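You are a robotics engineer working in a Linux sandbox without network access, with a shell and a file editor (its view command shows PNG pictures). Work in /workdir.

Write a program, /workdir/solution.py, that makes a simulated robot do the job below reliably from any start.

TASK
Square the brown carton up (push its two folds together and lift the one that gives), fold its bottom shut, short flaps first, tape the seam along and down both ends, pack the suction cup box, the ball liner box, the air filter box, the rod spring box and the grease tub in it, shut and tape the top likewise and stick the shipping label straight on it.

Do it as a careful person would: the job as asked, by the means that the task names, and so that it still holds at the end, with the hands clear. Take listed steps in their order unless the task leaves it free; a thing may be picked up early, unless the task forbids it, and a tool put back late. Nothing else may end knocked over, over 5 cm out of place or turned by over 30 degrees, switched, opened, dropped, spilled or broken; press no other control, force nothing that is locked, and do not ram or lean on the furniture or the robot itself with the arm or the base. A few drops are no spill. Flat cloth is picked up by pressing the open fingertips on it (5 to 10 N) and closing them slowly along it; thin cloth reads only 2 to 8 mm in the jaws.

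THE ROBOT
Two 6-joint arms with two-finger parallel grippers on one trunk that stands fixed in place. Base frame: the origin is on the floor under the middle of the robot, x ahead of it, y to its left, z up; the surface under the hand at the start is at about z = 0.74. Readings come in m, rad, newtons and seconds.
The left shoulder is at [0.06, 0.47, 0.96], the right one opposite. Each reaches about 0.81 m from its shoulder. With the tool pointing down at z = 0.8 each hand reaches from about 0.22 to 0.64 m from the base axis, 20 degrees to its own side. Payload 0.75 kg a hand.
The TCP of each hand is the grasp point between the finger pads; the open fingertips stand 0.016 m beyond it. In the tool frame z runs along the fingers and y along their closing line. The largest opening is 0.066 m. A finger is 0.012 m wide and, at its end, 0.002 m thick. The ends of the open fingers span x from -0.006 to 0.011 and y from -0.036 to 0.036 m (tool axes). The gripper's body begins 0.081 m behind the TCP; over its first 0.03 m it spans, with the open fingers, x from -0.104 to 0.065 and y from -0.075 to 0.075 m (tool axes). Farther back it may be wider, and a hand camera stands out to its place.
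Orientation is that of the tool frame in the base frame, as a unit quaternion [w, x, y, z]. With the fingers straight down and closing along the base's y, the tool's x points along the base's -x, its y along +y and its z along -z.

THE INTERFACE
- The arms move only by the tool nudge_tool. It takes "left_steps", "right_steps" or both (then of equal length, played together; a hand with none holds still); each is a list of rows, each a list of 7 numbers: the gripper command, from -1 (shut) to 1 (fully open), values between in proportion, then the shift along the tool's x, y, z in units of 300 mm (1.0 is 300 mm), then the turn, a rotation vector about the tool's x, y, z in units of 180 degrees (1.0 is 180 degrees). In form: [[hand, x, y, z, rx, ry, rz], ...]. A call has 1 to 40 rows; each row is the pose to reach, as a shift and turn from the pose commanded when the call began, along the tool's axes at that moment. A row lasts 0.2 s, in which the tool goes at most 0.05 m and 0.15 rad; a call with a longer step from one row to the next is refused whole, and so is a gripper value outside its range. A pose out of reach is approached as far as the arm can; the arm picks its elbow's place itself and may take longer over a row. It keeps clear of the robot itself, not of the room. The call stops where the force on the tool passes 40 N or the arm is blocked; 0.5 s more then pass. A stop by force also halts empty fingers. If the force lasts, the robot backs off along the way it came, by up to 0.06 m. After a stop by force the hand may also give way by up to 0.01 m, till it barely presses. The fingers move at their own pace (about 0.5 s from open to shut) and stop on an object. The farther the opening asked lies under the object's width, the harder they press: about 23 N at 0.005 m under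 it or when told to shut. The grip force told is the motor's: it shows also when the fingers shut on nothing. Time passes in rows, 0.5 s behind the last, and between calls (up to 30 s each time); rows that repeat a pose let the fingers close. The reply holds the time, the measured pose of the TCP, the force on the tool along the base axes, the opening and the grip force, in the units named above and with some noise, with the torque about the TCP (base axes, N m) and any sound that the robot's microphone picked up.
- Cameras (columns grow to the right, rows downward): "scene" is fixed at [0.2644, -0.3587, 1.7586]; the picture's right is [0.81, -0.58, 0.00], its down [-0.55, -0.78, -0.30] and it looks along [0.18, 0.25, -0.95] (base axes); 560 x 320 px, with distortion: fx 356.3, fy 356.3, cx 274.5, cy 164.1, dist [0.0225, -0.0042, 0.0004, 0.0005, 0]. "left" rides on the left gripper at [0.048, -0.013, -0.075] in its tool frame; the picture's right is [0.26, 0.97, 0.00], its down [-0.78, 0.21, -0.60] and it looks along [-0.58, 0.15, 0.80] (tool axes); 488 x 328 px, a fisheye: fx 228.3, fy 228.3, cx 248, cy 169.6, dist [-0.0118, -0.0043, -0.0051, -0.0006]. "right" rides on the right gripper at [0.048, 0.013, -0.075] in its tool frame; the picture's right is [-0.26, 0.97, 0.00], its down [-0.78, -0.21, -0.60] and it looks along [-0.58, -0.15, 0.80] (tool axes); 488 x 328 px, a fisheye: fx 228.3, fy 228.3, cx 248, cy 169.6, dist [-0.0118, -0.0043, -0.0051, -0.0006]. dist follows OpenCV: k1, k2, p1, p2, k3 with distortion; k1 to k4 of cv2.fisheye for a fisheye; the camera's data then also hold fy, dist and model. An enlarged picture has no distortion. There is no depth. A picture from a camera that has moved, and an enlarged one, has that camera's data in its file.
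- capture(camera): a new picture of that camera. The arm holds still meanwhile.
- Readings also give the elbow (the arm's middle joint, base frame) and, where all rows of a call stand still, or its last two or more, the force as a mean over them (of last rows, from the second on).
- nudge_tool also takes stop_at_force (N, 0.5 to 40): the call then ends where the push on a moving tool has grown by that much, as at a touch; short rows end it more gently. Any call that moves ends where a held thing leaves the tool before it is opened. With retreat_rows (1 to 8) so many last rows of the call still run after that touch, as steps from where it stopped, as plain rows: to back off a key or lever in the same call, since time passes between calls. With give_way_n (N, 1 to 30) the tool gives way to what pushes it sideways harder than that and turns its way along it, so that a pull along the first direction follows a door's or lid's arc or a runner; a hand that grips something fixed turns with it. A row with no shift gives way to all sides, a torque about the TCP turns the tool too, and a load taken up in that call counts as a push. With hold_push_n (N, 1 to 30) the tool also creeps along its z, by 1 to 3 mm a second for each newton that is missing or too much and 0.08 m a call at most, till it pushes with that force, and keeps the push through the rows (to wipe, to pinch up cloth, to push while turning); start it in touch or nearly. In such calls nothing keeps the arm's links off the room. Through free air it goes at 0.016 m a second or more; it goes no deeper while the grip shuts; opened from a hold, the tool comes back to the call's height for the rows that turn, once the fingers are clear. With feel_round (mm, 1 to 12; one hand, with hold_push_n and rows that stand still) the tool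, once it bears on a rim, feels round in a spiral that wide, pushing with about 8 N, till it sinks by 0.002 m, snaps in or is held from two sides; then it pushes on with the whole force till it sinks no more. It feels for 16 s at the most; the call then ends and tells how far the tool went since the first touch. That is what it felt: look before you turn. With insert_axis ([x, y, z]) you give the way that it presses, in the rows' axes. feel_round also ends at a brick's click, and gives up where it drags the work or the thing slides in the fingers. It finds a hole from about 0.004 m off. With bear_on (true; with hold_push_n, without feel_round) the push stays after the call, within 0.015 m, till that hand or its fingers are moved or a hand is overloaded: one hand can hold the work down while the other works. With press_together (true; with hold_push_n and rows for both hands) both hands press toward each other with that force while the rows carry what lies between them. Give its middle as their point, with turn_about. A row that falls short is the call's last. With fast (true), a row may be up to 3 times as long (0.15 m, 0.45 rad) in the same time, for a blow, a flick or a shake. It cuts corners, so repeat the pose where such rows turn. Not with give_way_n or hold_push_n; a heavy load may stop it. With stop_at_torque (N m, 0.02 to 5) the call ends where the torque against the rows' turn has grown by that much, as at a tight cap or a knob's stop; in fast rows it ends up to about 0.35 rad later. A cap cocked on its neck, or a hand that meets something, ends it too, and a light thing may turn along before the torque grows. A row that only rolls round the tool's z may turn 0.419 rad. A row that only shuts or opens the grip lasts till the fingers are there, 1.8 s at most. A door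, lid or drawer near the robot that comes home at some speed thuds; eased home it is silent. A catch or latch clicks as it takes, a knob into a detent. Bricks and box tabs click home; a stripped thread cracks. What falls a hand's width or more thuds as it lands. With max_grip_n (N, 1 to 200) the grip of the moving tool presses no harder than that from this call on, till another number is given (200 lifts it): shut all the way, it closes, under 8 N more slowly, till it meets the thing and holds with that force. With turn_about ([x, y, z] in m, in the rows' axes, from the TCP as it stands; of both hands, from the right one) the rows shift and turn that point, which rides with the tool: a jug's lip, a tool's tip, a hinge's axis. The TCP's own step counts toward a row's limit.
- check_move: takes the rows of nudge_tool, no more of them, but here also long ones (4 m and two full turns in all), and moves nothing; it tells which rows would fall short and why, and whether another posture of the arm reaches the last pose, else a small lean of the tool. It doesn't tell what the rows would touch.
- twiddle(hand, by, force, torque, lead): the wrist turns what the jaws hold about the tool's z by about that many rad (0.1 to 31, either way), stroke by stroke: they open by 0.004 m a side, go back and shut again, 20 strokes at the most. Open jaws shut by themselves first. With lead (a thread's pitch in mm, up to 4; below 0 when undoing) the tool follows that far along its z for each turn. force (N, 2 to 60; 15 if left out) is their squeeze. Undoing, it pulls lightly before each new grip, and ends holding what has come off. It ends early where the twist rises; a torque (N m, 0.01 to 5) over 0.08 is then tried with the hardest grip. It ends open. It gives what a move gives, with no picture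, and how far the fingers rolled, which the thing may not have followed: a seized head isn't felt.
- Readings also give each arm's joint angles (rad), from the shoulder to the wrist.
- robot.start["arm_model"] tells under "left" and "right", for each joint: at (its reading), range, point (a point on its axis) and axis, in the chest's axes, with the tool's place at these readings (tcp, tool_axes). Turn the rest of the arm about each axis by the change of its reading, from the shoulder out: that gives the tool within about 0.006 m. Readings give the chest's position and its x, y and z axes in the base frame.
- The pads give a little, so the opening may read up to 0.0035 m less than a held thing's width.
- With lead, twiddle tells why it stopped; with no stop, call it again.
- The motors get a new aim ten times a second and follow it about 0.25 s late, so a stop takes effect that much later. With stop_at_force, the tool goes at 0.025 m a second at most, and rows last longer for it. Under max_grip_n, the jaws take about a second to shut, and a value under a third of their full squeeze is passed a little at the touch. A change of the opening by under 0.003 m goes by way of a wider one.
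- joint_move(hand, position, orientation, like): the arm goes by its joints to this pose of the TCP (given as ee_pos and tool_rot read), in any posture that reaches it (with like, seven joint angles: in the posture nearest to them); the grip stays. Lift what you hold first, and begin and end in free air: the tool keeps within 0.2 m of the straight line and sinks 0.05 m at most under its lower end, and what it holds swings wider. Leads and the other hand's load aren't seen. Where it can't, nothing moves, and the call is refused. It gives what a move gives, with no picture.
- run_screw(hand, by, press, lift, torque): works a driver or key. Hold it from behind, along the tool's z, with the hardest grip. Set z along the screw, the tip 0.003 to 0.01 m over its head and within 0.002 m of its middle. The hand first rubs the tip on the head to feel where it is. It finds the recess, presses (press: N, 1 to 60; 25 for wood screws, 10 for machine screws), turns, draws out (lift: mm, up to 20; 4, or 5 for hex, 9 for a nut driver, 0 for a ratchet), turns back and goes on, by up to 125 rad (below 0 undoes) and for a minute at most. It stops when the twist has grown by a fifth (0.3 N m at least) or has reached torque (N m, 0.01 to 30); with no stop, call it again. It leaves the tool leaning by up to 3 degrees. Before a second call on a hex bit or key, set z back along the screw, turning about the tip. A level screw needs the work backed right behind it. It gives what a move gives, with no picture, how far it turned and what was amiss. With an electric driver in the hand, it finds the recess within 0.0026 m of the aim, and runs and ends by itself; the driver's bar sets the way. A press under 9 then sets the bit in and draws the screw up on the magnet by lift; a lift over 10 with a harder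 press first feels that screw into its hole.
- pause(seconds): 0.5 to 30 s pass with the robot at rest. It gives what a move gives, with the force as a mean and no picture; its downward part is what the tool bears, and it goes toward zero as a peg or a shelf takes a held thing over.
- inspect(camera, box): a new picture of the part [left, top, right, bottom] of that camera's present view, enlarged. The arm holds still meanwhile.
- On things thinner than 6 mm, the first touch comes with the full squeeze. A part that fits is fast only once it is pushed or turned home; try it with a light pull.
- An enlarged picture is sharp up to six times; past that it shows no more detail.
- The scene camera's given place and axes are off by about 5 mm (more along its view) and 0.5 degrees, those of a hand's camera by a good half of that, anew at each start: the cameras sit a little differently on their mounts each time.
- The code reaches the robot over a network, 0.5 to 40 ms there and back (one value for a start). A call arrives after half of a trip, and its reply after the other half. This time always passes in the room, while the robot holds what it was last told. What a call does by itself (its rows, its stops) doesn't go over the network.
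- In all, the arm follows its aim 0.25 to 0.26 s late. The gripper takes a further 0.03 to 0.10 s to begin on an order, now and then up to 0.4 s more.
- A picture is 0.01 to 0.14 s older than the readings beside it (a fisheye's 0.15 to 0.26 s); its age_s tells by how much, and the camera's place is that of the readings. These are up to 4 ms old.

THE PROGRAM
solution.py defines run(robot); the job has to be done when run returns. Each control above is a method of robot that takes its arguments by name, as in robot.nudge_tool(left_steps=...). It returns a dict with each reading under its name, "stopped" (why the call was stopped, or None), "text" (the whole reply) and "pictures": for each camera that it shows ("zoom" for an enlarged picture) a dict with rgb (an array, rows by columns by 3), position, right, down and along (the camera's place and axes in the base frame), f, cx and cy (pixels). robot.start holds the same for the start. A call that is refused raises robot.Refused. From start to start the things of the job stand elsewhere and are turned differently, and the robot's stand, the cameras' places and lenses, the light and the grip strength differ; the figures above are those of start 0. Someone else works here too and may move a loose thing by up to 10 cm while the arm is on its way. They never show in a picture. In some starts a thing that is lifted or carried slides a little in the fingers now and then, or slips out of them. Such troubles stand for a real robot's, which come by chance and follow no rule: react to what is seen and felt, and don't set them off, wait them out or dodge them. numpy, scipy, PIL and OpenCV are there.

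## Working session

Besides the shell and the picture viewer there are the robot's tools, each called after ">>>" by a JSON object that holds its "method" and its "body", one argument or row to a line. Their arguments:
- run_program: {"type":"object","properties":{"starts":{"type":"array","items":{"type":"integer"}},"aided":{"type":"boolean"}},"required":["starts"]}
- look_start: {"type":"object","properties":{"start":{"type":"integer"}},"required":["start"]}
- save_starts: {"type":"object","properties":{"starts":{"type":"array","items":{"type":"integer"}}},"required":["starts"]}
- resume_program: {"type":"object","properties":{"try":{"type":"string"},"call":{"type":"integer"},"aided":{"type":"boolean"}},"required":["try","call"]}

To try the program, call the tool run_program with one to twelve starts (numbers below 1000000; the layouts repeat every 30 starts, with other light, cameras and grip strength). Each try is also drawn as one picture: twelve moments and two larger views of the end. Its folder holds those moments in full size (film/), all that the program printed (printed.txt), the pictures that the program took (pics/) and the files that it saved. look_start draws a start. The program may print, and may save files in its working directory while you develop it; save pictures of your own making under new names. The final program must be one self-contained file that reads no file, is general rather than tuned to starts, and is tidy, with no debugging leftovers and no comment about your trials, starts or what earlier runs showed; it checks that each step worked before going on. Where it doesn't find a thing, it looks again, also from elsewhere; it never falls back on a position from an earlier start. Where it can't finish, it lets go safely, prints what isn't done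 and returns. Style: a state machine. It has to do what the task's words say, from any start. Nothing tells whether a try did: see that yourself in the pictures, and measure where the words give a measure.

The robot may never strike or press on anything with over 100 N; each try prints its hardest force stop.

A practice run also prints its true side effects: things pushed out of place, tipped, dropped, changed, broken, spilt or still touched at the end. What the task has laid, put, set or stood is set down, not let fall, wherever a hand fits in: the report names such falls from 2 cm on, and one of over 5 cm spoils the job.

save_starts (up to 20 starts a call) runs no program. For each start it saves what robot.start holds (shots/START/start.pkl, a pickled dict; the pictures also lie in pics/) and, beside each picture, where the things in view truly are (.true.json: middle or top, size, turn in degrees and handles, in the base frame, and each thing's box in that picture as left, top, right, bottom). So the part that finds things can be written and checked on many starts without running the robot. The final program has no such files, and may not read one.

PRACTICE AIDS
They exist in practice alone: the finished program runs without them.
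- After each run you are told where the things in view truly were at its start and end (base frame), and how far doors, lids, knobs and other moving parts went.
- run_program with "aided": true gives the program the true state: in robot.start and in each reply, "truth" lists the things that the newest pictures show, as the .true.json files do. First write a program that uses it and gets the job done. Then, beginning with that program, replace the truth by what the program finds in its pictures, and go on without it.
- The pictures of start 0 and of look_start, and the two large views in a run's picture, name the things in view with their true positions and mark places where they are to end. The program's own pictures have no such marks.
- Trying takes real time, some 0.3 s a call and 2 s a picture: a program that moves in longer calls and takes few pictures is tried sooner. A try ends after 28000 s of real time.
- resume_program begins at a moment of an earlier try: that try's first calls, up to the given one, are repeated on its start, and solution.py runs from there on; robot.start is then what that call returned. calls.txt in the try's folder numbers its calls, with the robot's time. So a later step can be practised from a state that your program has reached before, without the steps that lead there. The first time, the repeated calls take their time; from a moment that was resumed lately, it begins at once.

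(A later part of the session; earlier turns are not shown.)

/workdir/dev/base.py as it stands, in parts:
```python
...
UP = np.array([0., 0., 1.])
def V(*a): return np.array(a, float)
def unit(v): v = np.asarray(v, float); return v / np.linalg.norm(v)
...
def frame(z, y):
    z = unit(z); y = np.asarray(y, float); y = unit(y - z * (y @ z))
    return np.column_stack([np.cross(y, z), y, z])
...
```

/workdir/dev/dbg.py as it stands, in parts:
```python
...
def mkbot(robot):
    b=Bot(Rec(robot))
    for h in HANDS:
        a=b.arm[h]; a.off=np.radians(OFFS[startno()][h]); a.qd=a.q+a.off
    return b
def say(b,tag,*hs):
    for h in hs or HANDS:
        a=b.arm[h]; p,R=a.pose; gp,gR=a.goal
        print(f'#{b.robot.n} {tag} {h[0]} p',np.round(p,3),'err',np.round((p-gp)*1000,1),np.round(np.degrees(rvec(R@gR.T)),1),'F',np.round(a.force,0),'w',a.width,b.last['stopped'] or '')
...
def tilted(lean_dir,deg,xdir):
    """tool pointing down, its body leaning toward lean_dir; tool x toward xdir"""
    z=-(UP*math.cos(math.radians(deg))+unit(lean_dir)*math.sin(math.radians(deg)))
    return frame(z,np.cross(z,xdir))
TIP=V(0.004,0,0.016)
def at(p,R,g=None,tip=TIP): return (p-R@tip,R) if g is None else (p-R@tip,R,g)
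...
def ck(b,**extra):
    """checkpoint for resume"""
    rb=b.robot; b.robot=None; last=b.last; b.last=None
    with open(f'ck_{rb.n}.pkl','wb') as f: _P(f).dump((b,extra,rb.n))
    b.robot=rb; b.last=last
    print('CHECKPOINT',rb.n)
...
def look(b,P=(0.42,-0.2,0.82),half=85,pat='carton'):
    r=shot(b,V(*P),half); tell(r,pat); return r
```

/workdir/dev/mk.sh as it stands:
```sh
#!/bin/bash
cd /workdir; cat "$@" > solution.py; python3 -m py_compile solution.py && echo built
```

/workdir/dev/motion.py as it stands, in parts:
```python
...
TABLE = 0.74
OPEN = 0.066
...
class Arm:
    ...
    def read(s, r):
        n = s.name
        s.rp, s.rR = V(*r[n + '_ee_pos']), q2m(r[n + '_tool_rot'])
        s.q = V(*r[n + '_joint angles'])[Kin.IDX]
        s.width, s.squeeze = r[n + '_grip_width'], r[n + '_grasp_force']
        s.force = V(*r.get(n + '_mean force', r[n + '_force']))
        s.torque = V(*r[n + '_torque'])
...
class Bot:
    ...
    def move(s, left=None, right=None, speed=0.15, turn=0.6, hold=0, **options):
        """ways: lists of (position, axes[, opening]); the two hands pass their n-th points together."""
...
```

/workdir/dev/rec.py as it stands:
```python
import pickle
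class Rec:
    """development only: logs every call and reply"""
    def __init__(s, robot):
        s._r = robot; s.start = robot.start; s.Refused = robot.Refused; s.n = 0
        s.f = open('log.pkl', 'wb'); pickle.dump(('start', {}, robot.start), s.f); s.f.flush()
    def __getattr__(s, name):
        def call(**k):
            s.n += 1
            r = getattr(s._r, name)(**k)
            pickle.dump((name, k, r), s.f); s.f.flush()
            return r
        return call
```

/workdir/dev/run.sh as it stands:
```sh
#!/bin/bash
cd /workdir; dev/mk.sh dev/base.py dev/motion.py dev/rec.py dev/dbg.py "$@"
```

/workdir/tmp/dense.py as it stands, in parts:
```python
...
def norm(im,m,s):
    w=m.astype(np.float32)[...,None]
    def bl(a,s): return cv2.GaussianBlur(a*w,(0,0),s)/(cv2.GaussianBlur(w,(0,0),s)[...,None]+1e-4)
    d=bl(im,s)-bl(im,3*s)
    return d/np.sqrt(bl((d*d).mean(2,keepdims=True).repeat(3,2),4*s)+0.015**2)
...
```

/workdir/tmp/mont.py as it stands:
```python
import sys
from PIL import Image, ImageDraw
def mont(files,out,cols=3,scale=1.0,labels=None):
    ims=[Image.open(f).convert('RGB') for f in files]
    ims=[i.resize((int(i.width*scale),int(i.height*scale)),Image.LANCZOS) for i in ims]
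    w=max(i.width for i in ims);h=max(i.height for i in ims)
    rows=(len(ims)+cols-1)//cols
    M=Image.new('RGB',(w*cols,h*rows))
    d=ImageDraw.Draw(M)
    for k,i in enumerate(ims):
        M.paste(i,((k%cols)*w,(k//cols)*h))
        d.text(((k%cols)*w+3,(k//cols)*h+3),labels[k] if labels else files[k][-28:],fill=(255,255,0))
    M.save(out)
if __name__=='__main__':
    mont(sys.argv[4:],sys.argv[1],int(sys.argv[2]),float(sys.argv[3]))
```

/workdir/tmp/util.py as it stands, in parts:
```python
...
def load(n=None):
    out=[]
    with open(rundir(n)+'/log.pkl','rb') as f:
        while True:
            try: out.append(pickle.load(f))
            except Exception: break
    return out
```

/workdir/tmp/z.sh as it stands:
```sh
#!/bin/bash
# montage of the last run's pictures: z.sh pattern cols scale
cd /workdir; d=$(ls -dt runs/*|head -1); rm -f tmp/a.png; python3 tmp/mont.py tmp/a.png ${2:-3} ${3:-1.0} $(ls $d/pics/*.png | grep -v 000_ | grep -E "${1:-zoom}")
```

View /workdir/tmp/a.png

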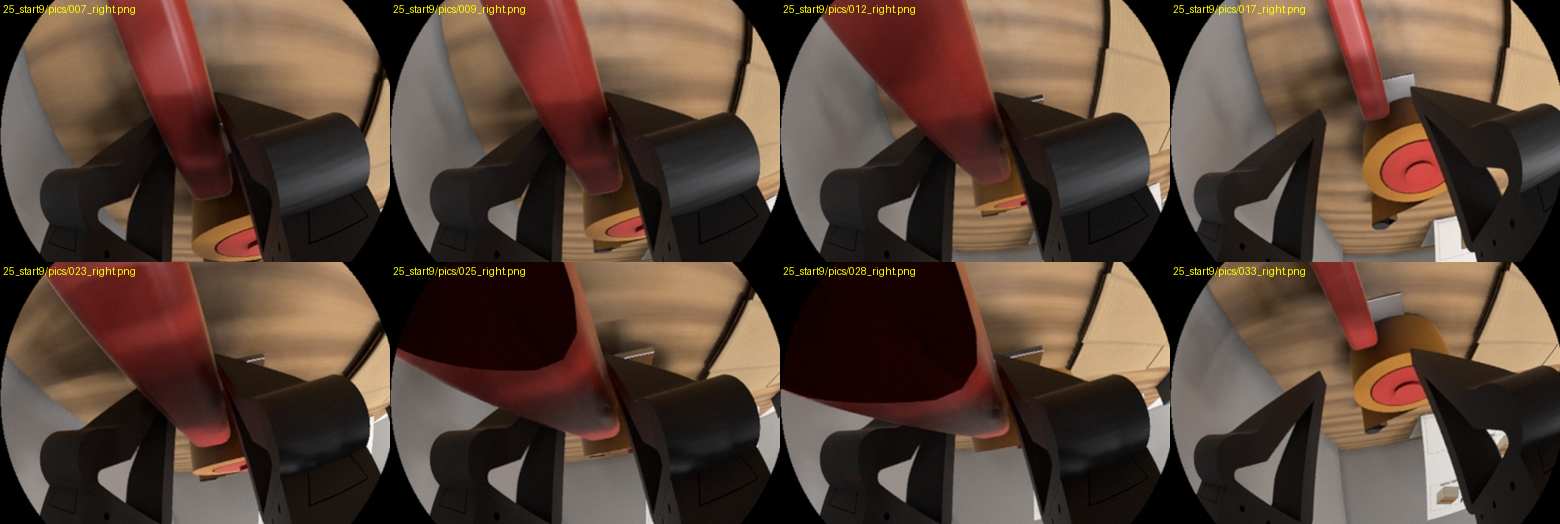

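```bash
cd /workdir
python3 - <<'EOF'
import json,pickle,glob
for s in range(30):
    T={}
    for f in glob.glob(f'shots/{s}/pics/*.true.json'):
        for t in json.load(open(f))['things']: T.setdefault(t['name'],t)
    def g(n):
        t=T.get(n); 
        return f"({t['centre'][0]:.2f},{t['centre'][1]:+.2f},{t.get('yaw',0):4.0f})" if t else ' '*17
    sh=[t for n,t in T.items() if 'shirt' in n]
    goods=' '.join(f"{T[n]['centre'][0]:.2f},{T[n]['centre'][1]:+.2f}" for n in T if n.endswith('box') or 'tub' in n)
    w=T.get('brown carton left wall')
    print(f"{s:2}",'shirt',f"{sh[0]['centre'][0]:.2f},{sh[0]['centre'][1]:.2f}" if sh else ' '*9,'lab',g('shipping label'),'gun',g('red tape gun'),'slot',w['pivot'][:2] if w else '',goods)
EOF
```

```text
 0 shirt 0.39,0.36 lab (0.62,+0.08, -76) gun                   slot [0.378, -0.228] 0.29,+0.07 0.49,+0.13 0.47,+0.04 0.40,+0.13 0.31,+0.17
 1 shirt           lab (0.64,+0.09, -65) gun                   slot [0.339, -0.181] 0.34,+0.08 0.37,+0.17 0.45,+0.06 0.54,+0.03 0.51,+0.15
 2 shirt 0.49,0.41 lab (0.69,+0.14, -90) gun                   slot [0.477, -0.149] 0.41,+0.06 0.41,+0.23 0.53,+0.08 0.56,+0.25 0.53,+0.18
 3 shirt           lab (0.66,+0.16, -72) gun                   slot [0.384, -0.153] 0.32,+0.09 0.42,+0.17 0.58,-0.01 0.44,+0.08 0.58,-0.10
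 4 shirt           lab (0.61,+0.14, -98) gun                   slot [0.349, -0.219] 0.33,+0.04 0.48,+0.12 0.40,+0.14 0.43,+0.02 0.62,-0.08
 5 shirt 0.39,0.36 lab (0.64,+0.11, -86) gun                   slot [0.374, -0.195] 0.35,+0.05 0.29,+0.16 0.51,+0.05 0.49,+0.17 0.56,-0.07
 6 shirt 0.44,0.41 lab (0.64,+0.14, -90) gun                   slot [0.46, -0.14] 0.55,+0.22 0.30,+0.18 0.42,+0.07 0.52,+0.07 0.43,+0.18
 7 shirt 0.44,0.41 lab (0.62,+0.20, -95) gun                   slot [0.406, -0.139] 0.51,+0.20 0.34,+0.10 0.55,+0.06 0.41,+0.21 0.42,+0.07
 8 shirt 0.44,0.41 lab (0.65,+0.13, -86) gun                   slot [0.419, -0.138] 0.32,+0.14 0.36,+0.23 0.48,+0.10 0.50,+0.25 0.57,+0.13
 9 shirt 0.39,0.41 lab (0.59,+0.14, -90) gun                   slot [0.41, -0.14] 0.32,+0.10 0.29,+0.19 0.44,+0.10 0.47,+0.22 0.39,+0.18
10 shirt 0.44,0.41 lab (0.66,+0.18, -94) gun                   slot [0.426, -0.155] 0.35,+0.10 0.36,+0.23 0.46,+0.20 0.45,+0.11 0.55,+0.12
11 shirt 0.44,0.41 lab (0.67,+0.12, -70) gun                   slot [0.467, -0.14] 0.52,+0.22 0.34,+0.13 0.44,+0.10 0.41,+0.21 0.55,+0.11
12 shirt           lab (0.63,+0.12, -64) gun                   slot [0.393, -0.224] 0.34,+0.15 0.51,-0.01 0.42,+0.03 0.31,-0.00 0.48,+0.14
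13 shirt           lab (0.65,+0.09,-108) gun (0.53,-0.50,   7) slot [0.403, -0.221] 0.34,+0.10 0.43,+0.18 0.55,+0.16 0.53,+0.01 0.51,+0.08
14 shirt           lab (0.60,+0.07, -87) gun                   slot [0.414, -0.232] 0.28,+0.01 0.38,+0.18 0.46,+0.05 0.50,+0.16 0.38,+0.03
15 shirt 0.39,0.36 lab (0.62,+0.13, -75) gun                   slot [0.37, -0.184] 0.51,+0.10 0.29,+0.16 0.31,+0.05 0.41,+0.18 0.40,+0.06
16 shirt 0.44,0.41 lab (0.64,+0.15, -92) gun                   slot [0.462, -0.178] 0.34,+0.06 0.52,+0.19 0.42,+0.10 0.41,+0.20 0.31,-0.03
17 shirt 0.44,0.41 lab (0.69,+0.14,-112) gun                   slot [0.48, -0.169] 0.31,+0.10 0.41,+0.08 0.55,+0.16 0.46,+0.16 0.36,+0.20
18 shirt 0.44,0.41 lab (0.66,+0.15, -67) gun                   slot [0.47, -0.157] 0.33,+0.12 0.48,+0.22 0.54,+0.12 0.44,+0.12 0.39,+0.22
19 shirt 0.39,0.41 lab (0.59,+0.14, -90) gun                   slot [0.41, -0.14] 0.32,+0.25 0.50,+0.23 0.35,+0.15 0.48,+0.07 0.48,+0.14
20 shirt 0.44,0.41 lab (0.64,+0.14, -97) gun                   slot [0.504, -0.106] 0.33,+0.13 0.34,+0.22 0.41,+0.14 0.55,+0.23 0.54,+0.11
21 shirt 0.39,0.41 lab (0.63,+0.12,-113) gun                   slot [0.478, -0.167] 0.52,+0.08 0.29,+0.20 0.54,+0.24 0.35,+0.10 0.44,+0.17
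22 shirt           lab (0.62,+0.11, -81) gun                   slot [0.418, -0.174] 0.34,+0.08 0.35,+0.18 0.45,+0.21 0.58,-0.02 0.46,+0.10
23 shirt 0.39,0.36 lab (0.62,+0.06, -66) gun                   slot [0.428, -0.226] 0.51,+0.06 0.39,+0.19 0.49,+0.16 0.41,+0.04 0.29,+0.09
24 shirt 0.44,0.21 lab (0.64,-0.06, -70) gun                   slot [0.436, -0.361] 0.43,-0.00 0.33,-0.07 0.53,-0.11 0.62,-0.22 0.52,+0.02
25 shirt 0.44,0.36 lab (0.64,+0.09, -90) gun                   slot [0.46, -0.19] 0.42,+0.12 0.52,+0.12 0.35,+0.01 0.31,+0.16 0.56,+0.01
26 shirt 0.44,0.36 lab (0.64,+0.13, -83) gun                   slot [0.465, -0.198] 0.35,+0.02 0.39,+0.17 0.52,+0.06 0.55,+0.13 0.64,-0.08
27 shirt 0.39,0.36 lab (0.60,+0.13, -83) gun                   slot [0.475, -0.152] 0.35,+0.07 0.31,+0.18 0.41,+0.16 0.44,+0.07 0.49,+0.18
28 shirt           lab (0.66,+0.15,-126) gun                   slot [0.405, -0.145] 0.33,+0.07 0.34,+0.17 0.56,+0.23 0.45,+0.14 0.55,+0.12
29 shirt 0.44,0.41 lab (0.67,+0.11, -65) gun                   slot [0.482, -0.138] 0.33,+0.09 0.33,+0.20 0.50,+0.14 0.56,+0.23 0.40,+0.18
```

```bash
cd /workdir && cat > dev/e5.py <<'EOF'
L,W,H,FL=0.23,0.16,0.10,0.08
def cosd(x): return math.cos(math.radians(x))
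def sind(x): return math.sin(math.radians(x))
def forked(lean_dir,deg,flip=1):
    """tool down, leaning toward lean_dir, fingers closing in the plane of the lean"""
    z=-(UP*cosd(deg)+unit(lean_dir)*sind(deg))
    return frame(z,flip*np.asarray(lean_dir))
def square(b,O,a):
    lam=20; RL=tilted(-a,24,-a); RR=forked(a,lam,-1); LOW=V(0.004,-0.033,0.016)
    b.move(left=[at(O-a*0.012+UP*0.12,RL,0.066),at(O-a*0.012+UP*0.015,RL)],right=[at(O+a*0.405+UP*0.12,RR,0.066,LOW),at(O+a*0.405+UP*0.015,RR,tip=LOW)])
    b.move(left=at(O-a*0.012+UP*0.005,RL),right=at(O+a*0.405+UP*0.002,RR,tip=LOW),speed=0.02); say(b,'down')
    b.move(left=at(O+a*0.012+UP*0.005,RL),speed=0.02)
    b.move(right=[at(O+a*(0.39-d)+UP*z,RR,tip=LOW) for d,z in ((0.0,0.002),(0.01,0.015),(0.04,0.025))],speed=0.02,hold=2); say(b,f'push')
    look(b,pat='wall')
    def pose(th,s,ov,press=0):
        depth=np.interp(th,[10,60],[0.004,OPEN*sind(lam)])
        return at(O+a*(s-ov+L+W*cosd(th)-depth*min(0.48,cosd(th)/sind(th)))+UP*(0.004+W*sind(th)-depth-press),RR,tip=LOW)
    for ths in ((20,30,40),(50,60,70),(80,90,100)):
        Lw=[];Rw=[]
        for th in ths:
            s=0.012+0.11*(1-cosd(th)); h=np.interp(th,[20,60],[0.008,0.025])
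            RL=tilted(-a,np.interp(th,[10,60,100],[24,35,56]),-a)
            Lw.append(at(O+a*(s+(h-0.007)*cosd(th)/sind(th))+UP*h,RL)); Rw.append(pose(th,s,np.interp(th,[10,25,60,100],[0.04,0.035,0.022,0.018])))
        st=b.move(left=Lw,right=Rw,speed=0.04,hold=1)
        say(b,f'th{th}'); look(b,pat='wall')
    s-=0.015
    b.move(right=pose(108,s,0.005,0.003),speed=0.04); say(b,'108')
    pl,Rl=Lw[-1]
    b.move(left=[(pl-a*0.04+UP*0.02,Rl),(pl-a*0.13+UP*0.08,Rl)]); say(b,'away'); look(b,pat='wall')
    b.move(right=[pose(th,s,0,0.003) for th in (116,124,132,140)],speed=0.04,hold=1); say(b,'over','right'); look(b,pat='wall')
    b.move(right=[pose(th,s,0,-0.002) for th in (130,120,110,100,90,80)],speed=0.04)
    p,R=b.arm['right'].goal; b.move(right=(p+UP*0.05+a*0.02,R)); r=look(b,pat='wall')
    return r
def run(robot):
    b=mkbot(robot)
    square(b,V(0.41,0.02,TABLE),V(0,-1,0))
    ck(b)
EOF
dev/run.sh dev/e5.py
```

```text
built
```

>>> {"method": "run_program", "body": {
  "starts": [9],
  "aided": true
}}

```text
start 9: the program ran to its end; ended at 32 s after 19 calls; force stops 1, the hardest at 40 N; side effects: none; picture: runs/026_start9/film.png
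truly, at the start (base frame, m): suction cup box middle [0.324, 0.103, 0.76], turned -176.0 degrees; brown carton inside top [0.365, -0.095, 0.823], turned -90.0 degrees; ball liner box middle [0.295, 0.19, 0.755], turned -90.0 degrees; air filter box middle [0.44, 0.096, 0.76], turned 127.0 degrees; rod spring box middle [0.471, 0.218, 0.754], turned 67.0 degrees; grease tub middle [0.386, 0.185, 0.759], turned -86.0 degrees; shipping label middle [0.59, 0.14, 0.815], turned -90.0 degrees; brown carton front bottom flap middle [0.319, -0.095, 0.742], turned to 0.0 degrees (shut 90.0, open 0.0); brown carton left bottom flap middle [0.323, -0.06, 0.748], turned to 0.0 degrees (shut 90.0, open 0.0); brown carton back bottom flap middle [0.319, -0.255, 0.751], turned to 0.0 degrees (shut 90.0, open 0.0); brown carton left wall middle [0.41, -0.06, 0.748], turned to 2.0 degrees (shut 90.0, open 0.0); brown carton back wall middle [0.41, -0.255, 0.751], turned to 178.0 degrees (shut 90.0, open 0.0); brown carton left top flap middle [0.497, -0.06, 0.748], turned to 0.0 degrees (shut 90.0, open 0.0); brown carton front top flap middle [0.501, -0.095, 0.742], turned to 0.0 degrees (shut 90.0, open 0.0); brown carton back top flap middle [0.501, -0.255, 0.751], turned to 0.0 degrees (shut 90.0, open 0.0); folded teal t-shirt middle [0.386, 0.41, 0.791], turned -90.0 degrees
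truly, at the end (base frame, m): suction cup box middle [0.324, 0.103, 0.76], turned -176.0 degrees; brown carton inside top [0.414, -0.05, 0.824], turned -92.0 degrees; ball liner box middle [0.295, 0.19, 0.755], turned -90.0 degrees; air filter box middle [0.444, 0.094, 0.761], turned 11.0 degrees; rod spring box middle [0.471, 0.218, 0.754], turned 67.0 degrees; grease tub middle [0.386, 0.185, 0.759], turned -86.0 degrees; shipping label middle [0.59, 0.14, 0.815], turned -90.0 degrees; brown carton left wall middle [0.459, -0.017, 0.749], turned to 2.0 degrees (shut 90.0, open 0.0); brown carton left bottom flap middle [0.372, -0.013, 0.748], turned to 0.3 degrees (shut 90.0, open 0.0); brown carton front bottom flap middle [0.367, -0.048, 0.742], turned to -0.1 degrees (shut 90.0, open 0.0); brown carton left top flap middle [0.547, -0.02, 0.749], turned to -0.6 degrees (shut 90.0, open 0.0); brown carton front top flap middle [0.549, -0.055, 0.742], turned to 0.6 degrees (shut 90.0, open 0.0); red tape gun middle [0.434, -0.486, 0.769], turned 10.0 degrees; label feeder middle [0.616, 0.14, 0.777], turned -90.0 degrees; brown carton right bottom flap middle [0.364, -0.243, 0.745], turned to -0.2 degrees (shut 90.0, open 0.0); brown carton back wall middle [0.452, -0.212, 0.751], turned to 178.0 degrees (shut 90.0, open 0.0)
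truly, parts that move: brown carton front bottom flap turns from 90 (shut) to 0 (open) degrees: 0 at the start, -0.1 to 0 on the way, -0.1 at the end; brown carton left bottom flap turns from 90 (shut) to 0 (open) degrees: 0 at the start, 0 to 0.3 on the way, 0.3 at the end; brown carton back bottom flap turns from 90 (shut) to 0 (open) degrees: 0 at the start, 0 to 0.6 on the way, 0.6 at the end; brown carton left wall turns from 90 (shut) to 0 (open) degrees: 2 at the start, 2 to 2.1 on the way, 2 at the end; brown carton back wall turns from 90 (shut) to 0 (open) degrees: 178 at the start, 177.9 to 178 on the way, 178 at the end; brown carton left top flap turns from 90 (shut) to 0 (open) degrees: 0 at the start, -1.2 to 0 on the way, -0.6 at the end; brown carton front top flap turns from 90 (shut) to 0 (open) degrees: 0 at the start, 0 to 1.4 on the way, 0.6 at the end; brown carton back top flap turns from 90 (shut) to 0 (open) degrees: 0 at the start, 0 to 0.5 on the way, 0.5 at the end
#2 down l p [0.408 0.037 0.761] err [-2.2  2.  -0.2] [0.2 0.2 0.1] F [-4.  3.  3.] w 0.0659 
#2 down r p [ 0.411 -0.358  0.769] err [-3.4  1.5  0.4] [0.2 0.3 0.1] F [-2.  2.  5.] w 0.0655 
#4 push l p [0.425 0.026 0.761] err [15.1 15.3 -0.4] [ 1.1 -0.4  0.4] F [-4. 14. 10.] w 0.066 
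#4 push r p [ 0.423 -0.339  0.786] err [  9.4 -35.   -5.1] [-1.5 -0.1 -3.1] F [ -0. -18.  -4.] w 0.0661 
    c back wall 178; c left wall 2
#6 th40 l p [0.44  0.015 0.761] err [ 30.1  38.9 -11.1] [ 2.9 -0.3  1.8] F [-8. 26.  9.] w 0.0655 
#6 th40 r p [ 0.423 -0.339  0.856] err [  9.3 -31.   -2.5] [-1.8 -0.7 -2.8] F [  0. -17.   0.] w 0.0661 
    c back wall 178; c left wall 2
#8 th70 l p [ 0.44  -0.028  0.761] err [ 29.9  36.  -18.4] [ 2.9 -0.7  1.7] F [-0. 16. -0.] w 0.0659 
#8 th70 r p [ 0.424 -0.321  0.902] err [  9.5 -26.7   3.5] [-1.5 -1.2 -2. ] F [ -2. -15.   6.] w 0.066 
    c back wall 178; c left wall 2
#10 th100 l p [ 0.455 -0.049  0.761] err [0.7 0.2 0.4] [ 0.  -0.   0.2] F [-1.  1.  3.] w 0.066 stopped in row 7 (left hand): the force on the tool passed its limit at 40 N (the readings are from after the stop); the commanded pose is now the measured one
#10 th100 r p [ 0.433 -0.339  0.918] err [-0.1  0.2 -0.4] [-0.   0.1 -0.2] F [-3. -1. -0.] w 0.066 stopped in row 7 (left hand): the force on the tool passed its limit at 40 N (the readings are from after the stop); the commanded pose is now the measured one
    c back wall 178; c left wall 2
#12 108 l p [ 0.46  -0.043  0.761] err [5.3 6.9 0.4] [ 0.3 -0.1 -0.4] F [-1.  2.  1.] w 0.066 stopped in row 11 (right hand): the arm was blocked (hand on something outside); the commanded pose is now the measured one
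#12 108 r p [ 0.447 -0.319  0.915] err [-0.6  0.3 -0.5] [-0. -0.  0.] F [-3. -2.  0.] w 0.066 stopped in row 11 (right hand): the arm was blocked (hand on something outside); the commanded pose is now the measured one
#13 away l p [0.419 0.028 0.872] err [ 8.7  5.  14.3] [-0.9 -1.2 -0.2] F [ 4. -4. -4.] w 0.066 
#13 away r p [ 0.449 -0.319  0.917] err [ 1.2 -0.2  1.3] [ 0.4 -0.5 -0.1] F [ 0. -1.  1.] w 0.066 
    c back wall 178; c left wall 2
#15 over r p [ 0.418 -0.214  0.856] err [4.3 0.5 8.1] [ 0.6 -1.2 -0.3] F [-5. -3.  0.] w 0.066 
    c back wall 178; c left wall 2
    c back wall 178; c left wall 2
CHECKPOINT 19
```

```bash
cd /workdir && tmp/z.sh zoom 3 0.9; head -12 $(ls -dt runs/*|head -1)/printed.txt
```

```text
#2 down l p [0.408 0.037 0.761] err [-2.2  2.  -0.2] [0.2 0.2 0.1] F [-4.  3.  3.] w 0.0659 
#2 down r p [ 0.411 -0.358  0.769] err [-3.4  1.5  0.4] [0.2 0.3 0.1] F [-2.  2.  5.] w 0.0655 
#4 push l p [0.425 0.026 0.761] err [15.1 15.3 -0.4] [ 1.1 -0.4  0.4] F [-4. 14. 10.] w 0.066 
#4 push r p [ 0.423 -0.339  0.786] err [  9.4 -35.   -5.1] [-1.5 -0.1 -3.1] F [ -0. -18.  -4.] w 0.0661 
    c back wall 178; c left wall 2
#6 th40 l p [0.44  0.015 0.761] err [ 30.1  38.9 -11.1] [ 2.9 -0.3  1.8] F [-8. 26.  9.] w 0.0655 
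#6 th40 r p [ 0.423 -0.339  0.856] err [  9.3 -31.   -2.5] [-1.8 -0.7 -2.8] F [  0. -17.   0.] w 0.0661 
    c back wall 178; c left wall 2
#8 th70 l p [ 0.44  -0.028  0.761] err [ 29.9  36.  -18.4] [ 2.9 -0.7  1.7] F [-0. 16. -0.] w 0.0659 
#8 th70 r p [ 0.424 -0.321  0.902] err [  9.5 -26.7   3.5] [-1.5 -1.2 -2. ] F [ -2. -15.   6.] w 0.066 
    c back wall 178; c left wall 2
#10 th100 l p [ 0.455 -0.049  0.761] err [0.7 0.2 0.4] [ 0.  -0.   0.2] F [-1.  1.  3.] w 0.066 stopped in row 7 (left hand): the force on the tool passed its limit at 40 N (the readings are from after the stop); the commanded pose is now the measured one
```

View /workdir/tmp/a.png

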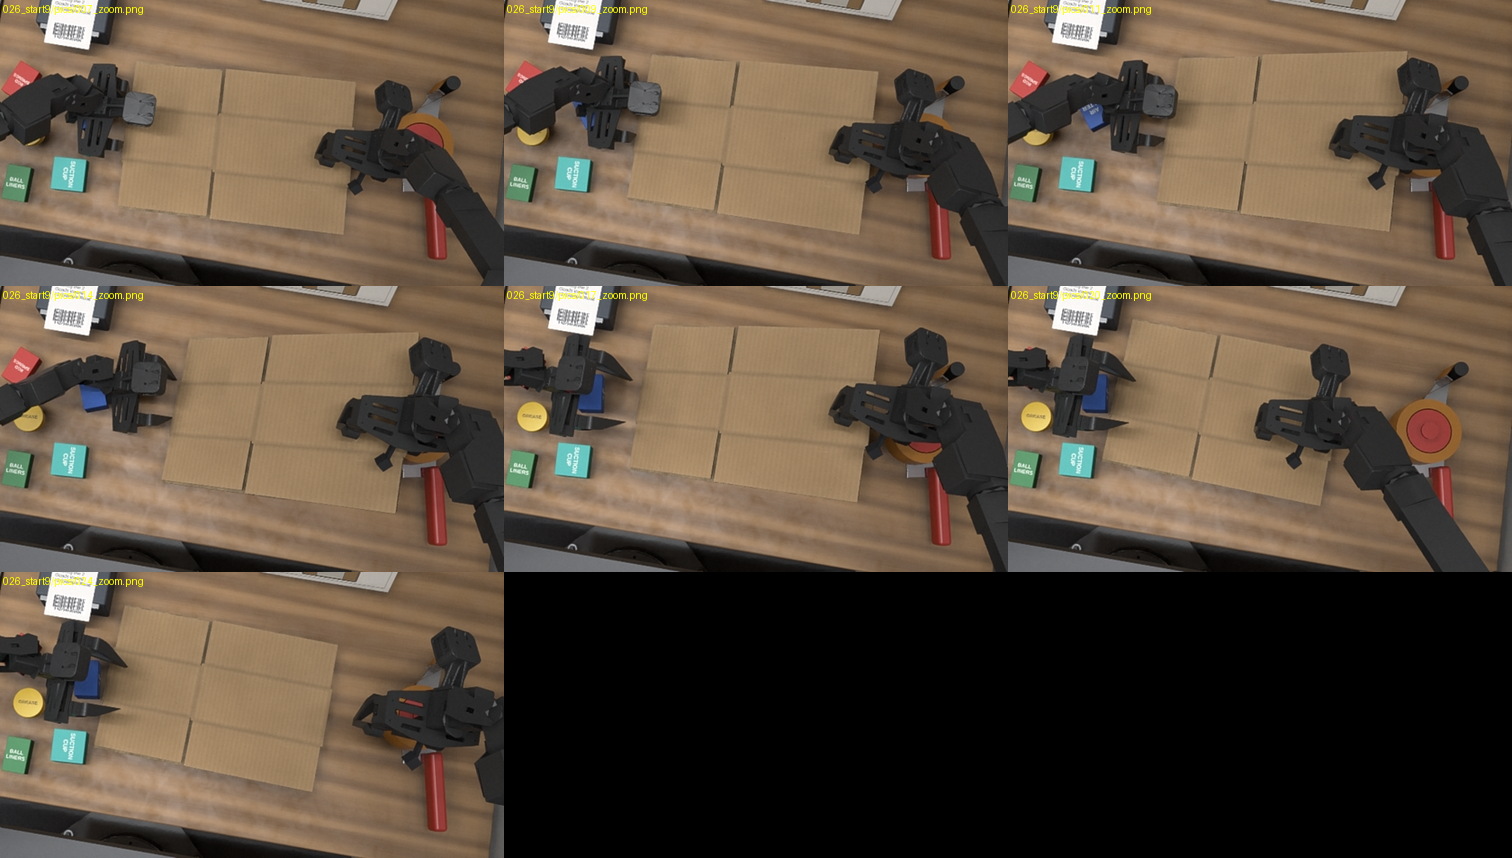

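```bash
cd /workdir
python3 - <<'EOF'
s=open('/workdir/dev/e5.py').read()
i=s.index('def square'); 
s=s[:i]+'''def tipdist(b):
    (pl,Rl),(pr,Rr)=b.arm['left'].pose,b.arm['right'].pose
    return np.linalg.norm(pl+Rl@TIP-pr-Rr@TIP)
def open_up(b,O,a):
    RL=tilted(-a,24,-a); RR=tilted(a,10,a)
    b.move(left=[at(O-a*0.012+UP*0.12,RL,0.066),at(O-a*0.012+UP*0.015,RL)],right=[at(O+a*0.405+UP*0.12,RR,0.066),at(O+a*0.405+UP*0.015,RR)])
    b.move(left=at(O-a*0.012+UP*0.005,RL),right=at(O+a*0.405+UP*0.002,RR),speed=0.02); say(b,'down')
    b.move(left=at(O+a*0.012+UP*0.005,RL),speed=0.02)
    b.move(right=[at(O+a*(0.39-d)+UP*z,RR) for d,z in ((0.0,0.002),(0.015,0.018),(0.05,0.022))],speed=0.02,hold=2); say(b,f'push'); print(tipdist(b))
    look(b,pat='wall')
    b.move(right=at(O+a*(0.39-0.05)+UP*0.07,RR),speed=0.03,hold=1); say(b,'lift'); print(tipdist(b)); look(b,pat='wall')
    C=V(-0.005,0,0); Lw=[]; Rw=[]
    for th in (40,50,60,70,80):
        s=0.012+0.11*(cosd(25)-cosd(th)); h=np.interp(th,[20,60],[0.008,0.025])
        RL=tilted(-a,np.interp(th,[25,80],[24,38]),-a); RR=tilted(a,np.interp(th,[10,90],[10,0]),a)
        Lw.append(at(O+a*(s+(h-0.007)*cosd(th)/sind(th))+UP*h,RL))
        Rw.append(at(O+a*(s-np.interp(th,[40,60],[0.03,0.018])+L+W*cosd(th))+UP*(W*sind(th)-0.003),RR,tip=C))
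    b.move(left=Lw,right=Rw,speed=0.04,hold=1); say(b,'80'); look(b,pat='wall')
    b.move(right=[at(O+a*(s-0.01+L+W*cosd(th))+UP*(W*sind(th)),RR,tip=C) for th in (70,55,40,25)]+[at(O+a*(s+L+W)+UP*0.085,RR,tip=C),at(O+a*(s+L+W)+UP*0.16,RR,tip=C)],speed=0.06)
    say(b,'rel'); look(b,pat='wall')
    return O+a*(s-0.01)
def overbend(b,O,a,top=140):
    lam=20; RR=forked(a,lam,-1); LOW=V(0.004,-0.033,0.016)
    def pose(th,ov,press=0):
        depth=OPEN*sind(lam)
        return at(O+a*(-ov+L+W*cosd(th)-depth*min(0.48,cosd(th)/sind(th)))+UP*(0.004+W*sind(th)-depth-press),RR,tip=LOW)
    b.move(right=[pose(30,-0.03,-0.07),pose(30,-0.03,-0.0)]); say(b,'fork','right'); look(b,pat='wall')
    for ths in ((35,50,60,70),(80,90,100)):
        Lw=[];Rw=[]
        for th in ths:
            RL=tilted(-a,np.interp(th,[70,100],[38,56]),-a)
            Lw.append(at(O+a*(0.01+0.018*cosd(max(th,70))/sind(max(th,70)))+UP*0.025,RL)); Rw.append(pose(th,0.008))
        st=b.move(left=Lw,right=Rw,speed=0.04,hold=1)
        say(b,f'th{th}'); look(b,pat='wall')
    b.move(right=pose(108,0.005,0.003),speed=0.04); say(b,'108')
    pl,Rl=Lw[-1]
    b.move(left=[(pl-a*0.04+UP*0.02,Rl),(pl-a*0.13+UP*0.08,Rl)]); say(b,'away'); look(b,pat='wall')
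    b.move(right=[pose(th,0,0.003) for th in (116,124,132,top)],speed=0.04,hold=1); say(b,'over','right'); look(b,pat='wall')
    b.move(right=[pose(th,0,-0.002) for th in (130,120,110,100,90,80)],speed=0.04)
    p,R=b.arm['right'].goal; b.move(right=(p+UP*0.05+a*0.02,R)); r=look(b,pat='carton')
    return r
def run(robot):
    b=mkbot(robot)
    a=V(0,-1,0)
    O=open_up(b,V(0.41,0.02,TABLE),a)
    ck(b,O=O)
    overbend(b,O,a)
    ck(b)
'''
open('/workdir/dev/e5.py','w').write(s)
EOF
dev/run.sh dev/e5.py
```

```text
built
```

>>> {"method": "run_program", "body": {
  "starts": [9],
  "aided": true
}}

```text
start 9: the program ran to its end; ended at 44 s after 25 calls; force stops 0; side effects: none; picture: runs/027_start9/film.png
truly, at the start (base frame, m): suction cup box middle [0.324, 0.103, 0.76], turned -176.0 degrees; brown carton inside top [0.365, -0.095, 0.823], turned -90.0 degrees; ball liner box middle [0.295, 0.19, 0.755], turned -90.0 degrees; air filter box middle [0.44, 0.096, 0.76], turned 127.0 degrees; rod spring box middle [0.471, 0.218, 0.754], turned 67.0 degrees; grease tub middle [0.386, 0.185, 0.759], turned -86.0 degrees; shipping label middle [0.59, 0.14, 0.815], turned -90.0 degrees; brown carton front bottom flap middle [0.319, -0.095, 0.742], turned to 0.0 degrees (shut 90.0, open 0.0); brown carton left bottom flap middle [0.323, -0.06, 0.748], turned to 0.0 degrees (shut 90.0, open 0.0); brown carton back bottom flap middle [0.319, -0.255, 0.751], turned to 0.0 degrees (shut 90.0, open 0.0); brown carton left wall middle [0.41, -0.06, 0.748], turned to 2.0 degrees (shut 90.0, open 0.0); brown carton back wall middle [0.41, -0.255, 0.751], turned to 178.0 degrees (shut 90.0, open 0.0); brown carton left top flap middle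 [0.497, -0.06, 0.748], turned to 0.0 degrees (shut 90.0, open 0.0); brown carton front top flap middle [0.501, -0.095, 0.742], turned to 0.0 degrees (shut 90.0, open 0.0); brown carton back top flap middle [0.501, -0.255, 0.751], turned to 0.0 degrees (shut 90.0, open 0.0); folded teal t-shirt middle [0.386, 0.41, 0.791], turned -90.0 degrees
truly, at the end (base frame, m): brown carton middle [0.408, -0.196, 0.742], turned -87.0 degrees; suction cup box middle [0.324, 0.103, 0.76], turned -176.0 degrees; brown carton inside top [0.364, -0.198, 0.823], turned -87.0 degrees; ball liner box middle [0.295, 0.19, 0.755], turned -90.0 degrees; air filter box middle [0.44, 0.096, 0.76], turned 127.0 degrees; rod spring box middle [0.471, 0.218, 0.754], turned 67.0 degrees; grease tub middle [0.386, 0.185, 0.759], turned -86.0 degrees; shipping label middle [0.59, 0.14, 0.815], turned -90.0 degrees; brown carton back wall middle [0.415, -0.34, 0.815], turned to 154.2 degrees (shut 90.0, open 0.0); brown carton back bottom flap middle [0.324, -0.344, 0.815], turned to -0.2 degrees (shut 90.0, open 0.0); brown carton back top flap middle [0.506, -0.336, 0.815], turned to 0.0 degrees (shut 90.0, open 0.0); label feeder middle [0.616, 0.14, 0.777], turned -90.0 degrees; brown carton left wall middle [0.406, -0.153, 0.78], turned to 25.8 degrees (shut 90.0, open 0.0); brown carton left top flap middle [0.494, -0.148, 0.78], turned to 0.0 degrees (shut 90.0, open 0.0); brown carton left bottom flap middle [0.319, -0.156, 0.781], turned to -0.8 degrees (shut 90.0, open 0.0); brown carton front bottom flap middle [0.317, -0.201, 0.743], turned to 1.2 degrees (shut 90.0, open 0.0)
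truly, parts that move: brown carton front bottom flap turns from 90 (shut) to 0 (open) degrees: 0 at the start, 0 to 2 on the way, 1.2 at the end; brown carton left bottom flap turns from 90 (shut) to 0 (open) degrees: 0 at the start, -0.8 to 0 on the way, -0.8 at the end; brown carton back bottom flap turns from 90 (shut) to 0 (open) degrees: 0 at the start, -0.2 to 0 on the way, -0.2 at the end; brown carton left wall turns from 90 (shut) to 0 (open) degrees: 2 at the start, 2 to 82.6 on the way, 25.8 at the end; brown carton back wall turns from 90 (shut) to 0 (open) degrees: 178 at the start, 97.4 to 178 on the way, 154.2 at the end; brown carton left top flap turns from 90 (shut) to 0 (open) degrees: 0 at the start, 0 to 0 on the way, 0 at the end; brown carton front top flap turns from 90 (shut) to 0 (open) degrees: 0 at the start, 0 to 0.1 on the way, 0.1 at the end; brown carton back top flap turns from 90 (shut) to 0 (open) degrees: 0 at the start, 0 to 0 on the way, 0 at the end
0.3 0.4 0.1] F [-6.  5.  6.] w 0.0658 
#2 down r p [ 0.404 -0.384  0.757] err [-6.2  0.3 -1.5] [-0.2  0.9  0. ] F [-4.  0.  3.] w 0.0658 
#4 push l p [0.431 0.033 0.761] err [21.1 22.5 -0.4] [ 1.4 -0.4  0.9] F [-3. 18. 12.] w 0.066 
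#4 push r p [ 0.416 -0.366  0.773] err [  6.1 -47.5  -5.5] [-2.2  0.4 -1.8] F [ -7. -27.   4.] w 0.066 
0.39954987712108153
    c back wall 172; c left wall 8
#6 lift l p [0.432 0.034 0.761] err [21.8 23.1 -0.7] [ 1.4 -0.4  0.9] F [-2. 16. 11.] w 0.0659 
#6 lift r p [ 0.416 -0.351  0.824] err [  5.8 -32.   -2.5] [-1.9 -0.1 -1.6] F [ -1. -17.   1.] w 0.066 
0.3895006243503364
    c back wall 153; c left wall 27
#8 80 l p [ 0.431 -0.047  0.771] err [20.8 21.9 -8.6] [ 1.7 -0.3  1.2] F [-4. 14.  2.] w 0.0658 
#8 80 r p [ 0.417 -0.327  0.906] err [ 6.7 -9.7 11.5] [-0.  -1.8 -0.7] F [-1. -6. 14.] w 0.0659 
    c back wall 97; c left wall 83; c right wall 83
#10 rel l p [ 0.409 -0.067  0.774] err [-0.9  2.4 -6.1] [ 0.5 -0.2 -0.3] F [-2.  4.  1.] w 0.066 
#10 rel r p [ 0.408 -0.467  0.898] err [-1.7  1.  -1.9] [-0.1  0.1  0.1] F [-0.  0. -4.] w 0.066 
    c back wall 152; c left wall 28
CHECKPOINT 11
#12 fork r p [ 0.413 -0.426  0.831] err [-0.6 -0.9  3.1] [-0.2 -0.2 -0.5] F [-1. -1.  8.] w 0.0659 
    c back wall 163; c left wall 17
#14 th70 l p [ 0.41  -0.071  0.779] err [-0.4  1.5 -0.9] [ 0.1 -0.1 -0.1] F [-4.  6.  1.] w 0.066 
#14 th70 r p [ 0.414 -0.307  0.896] err [-0.5 -1.  -2.2] [-0.4  0.1 -0.3] F [-0. -1. -4.] w 0.066 
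    c back wall 154; c left wall 26
#16 th100 l p [ 0.409 -0.057  0.775] err [-1.2  1.7 -1.9] [ 0.4  0.3 -0. ] F [ 2. -3. -0.] w 0.066 
#16 th100 r p [ 0.412 -0.236  0.904] err [-1.7 -0.9 -1.4] [-0.3  0.3 -0.2] F [-5. -2.  0.] w 0.066 
    c back wall 154; c left wall 26
#18 108 l p [ 0.409 -0.057  0.775] err [-1.2  1.8 -2. ] [ 0.4  0.3 -0. ] F [ 1. -3. -0.] w 0.066 
#18 108 r p [ 0.413 -0.222  0.896] err [-1.3 -1.6 -1.3] [-0.3  0.2 -0.2] F [-4. -4.  0.] w 0.066 
#19 away l p [0.411 0.072 0.856] err [ 0.7  0.2 -1.5] [-0.   0.2 -0.1] F [ 4. -2. -5.] w 0.066 
#19 away r p [ 0.412 -0.221  0.896] err [-1.5 -0.6 -1.1] [-0.2  0.1 -0.2] F [-4. -3. -0.] w 0.066 
    c back wall 154; c left wall 26
#21 over r p [ 0.414 -0.173  0.848] err [ 0.3 -1.3 -0.1] [-0.1 -0.1 -0.2] F [-4. -4.  1.] w 0.066 
    c back wall 154; c left wall 26
    c [0.408, -0.196, 0.742] y-87.0 t0; c back bottom flap -0; c back top flap 0; c back wall 154; c front bottom flap 1; c left bottom flap -1; c left top flap 0; c left wall 26
CHECKPOINT 25
```

```bash
cd /workdir && tmp/z.sh zoom 3 0.9; head -12 $(ls -dt runs/*|head -1)/printed.txt
```

```text
#2 down l p [0.408 0.037 0.761] err [-2.2  2.4 -0. ] [0.3 0.4 0.1] F [-6.  5.  6.] w 0.0658 
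#2 down r p [ 0.404 -0.384  0.757] err [-6.2  0.3 -1.5] [-0.2  0.9  0. ] F [-4.  0.  3.] w 0.0658 
#4 push l p [0.431 0.033 0.761] err [21.1 22.5 -0.4] [ 1.4 -0.4  0.9] F [-3. 18. 12.] w 0.066 
#4 push r p [ 0.416 -0.366  0.773] err [  6.1 -47.5  -5.5] [-2.2  0.4 -1.8] F [ -7. -27.   4.] w 0.066 
0.39954987712108153
    c back wall 172; c left wall 8
#6 lift l p [0.432 0.034 0.761] err [21.8 23.1 -0.7] [ 1.4 -0.4  0.9] F [-2. 16. 11.] w 0.0659 
#6 lift r p [ 0.416 -0.351  0.824] err [  5.8 -32.   -2.5] [-1.9 -0.1 -1.6] F [ -1. -17.   1.] w 0.066 
0.3895006243503364
    c back wall 153; c left wall 27
#8 80 l p [ 0.431 -0.047  0.771] err [20.8 21.9 -8.6] [ 1.7 -0.3  1.2] F [-4. 14.  2.] w 0.0658 
#8 80 r p [ 0.417 -0.327  0.906] err [ 6.7 -9.7 11.5] [-0.  -1.8 -0.7] F [-1. -6. 14.] w 0.0659 
```

View /workdir/tmp/a.png

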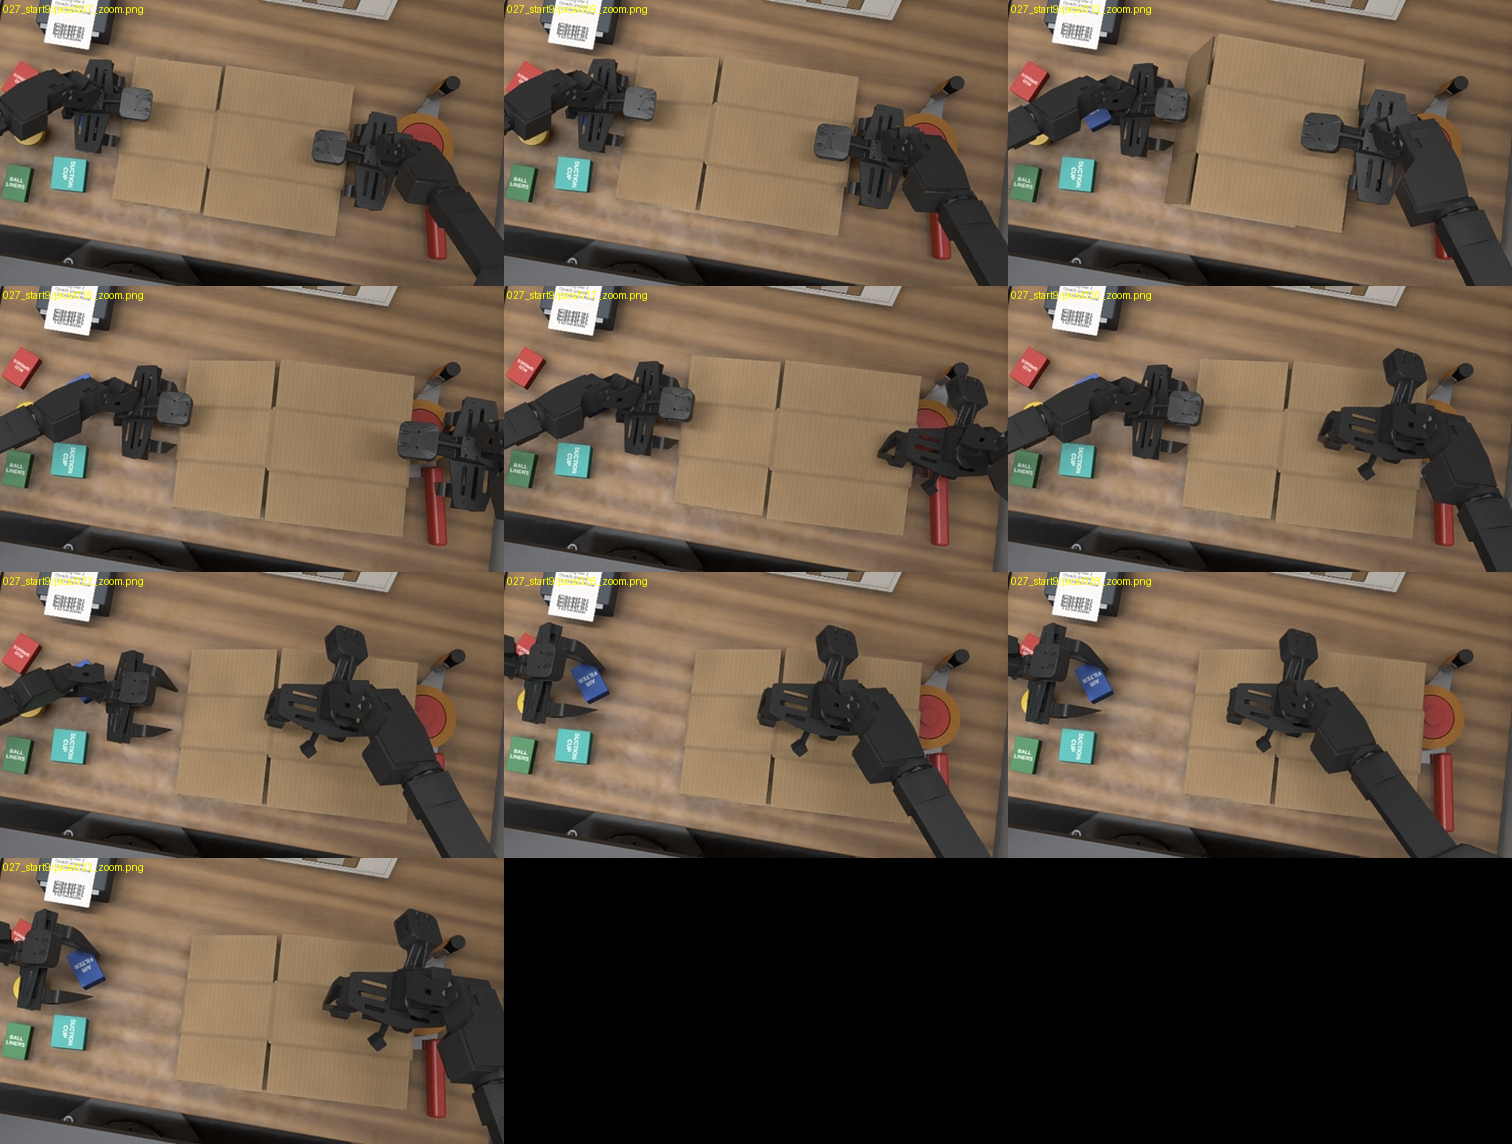

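```bash
cd /workdir && python3 - <<'EOF'
s=open('/workdir/dev/e5.py').read()
i=s.index('    C=V(-0.005,0,0); Lw=[]'); 
s=s[:i]+'''    C=V(-0.005,0,0)
    def corner(th,s,ov,press=0):
        return at(O+a*(s-ov+L+W*cosd(th))+UP*(0.004+W*sind(th)-press),tilted(a,np.interp(th,[30,60,100],[10,0,-32]),a),tip=C)
    for ths in ((40,50,60,70),(80,90,100,105)):
        Lw=[]; Rw=[]
        for th in ths:
            s=0.012+0.10*(cosd(25)-cosd(th)); h=np.interp(th,[20,60],[0.008,0.025])
            RL=tilted(-a,np.interp(th,[25,70,105],[24,33,58]),-a)
            Lw.append(at(O+a*(s+(h-0.007)*cosd(th)/sind(th))+UP*h,RL))
            Rw.append(corner(th,s,np.interp(th,[40,60,100],[0.03,0.018,0.012]),np.interp(th,[80,105],[0,0.006])))
        b.move(left=Lw,right=Rw,speed=0.04,hold=1); say(b,f'th{th}'); look(b,pat='wall')
    pl,Rl=Lw[-1]
    b.move(left=[(pl-a*0.03+UP*0.015,Rl),(pl-a*0.07+UP*0.04,Rl),(pl-a*0.14+UP*0.08,Rl)],right=[corner(th,s,0.008,0.007) for th in (112,118,122)],speed=0.06); say(b,'away'); look(b,pat='wall')
    for th in (130,138):
        b.move(right=corner(th,s,0.004,0.007),speed=0.03,hold=1); say(b,f'over{th}','right'); look(b,pat='wall')
    b.move(right=[corner(th,s,0,-0.002) for th in (130,120,110,100,90,80)],speed=0.04)
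    p,R=b.arm['right'].goal; b.move(right=(p+UP*0.05+a*0.02,R)); r=look(b,pat='carton')
def run(robot):
    b=mkbot(robot)
    a=V(0,-1,0)
    open_up(b,V(0.41,0.02,TABLE),a)
    ck(b)
'''
open('/workdir/dev/e5.py','w').write(s)
EOF
dev/run.sh dev/e5.py
```

```text
built
```

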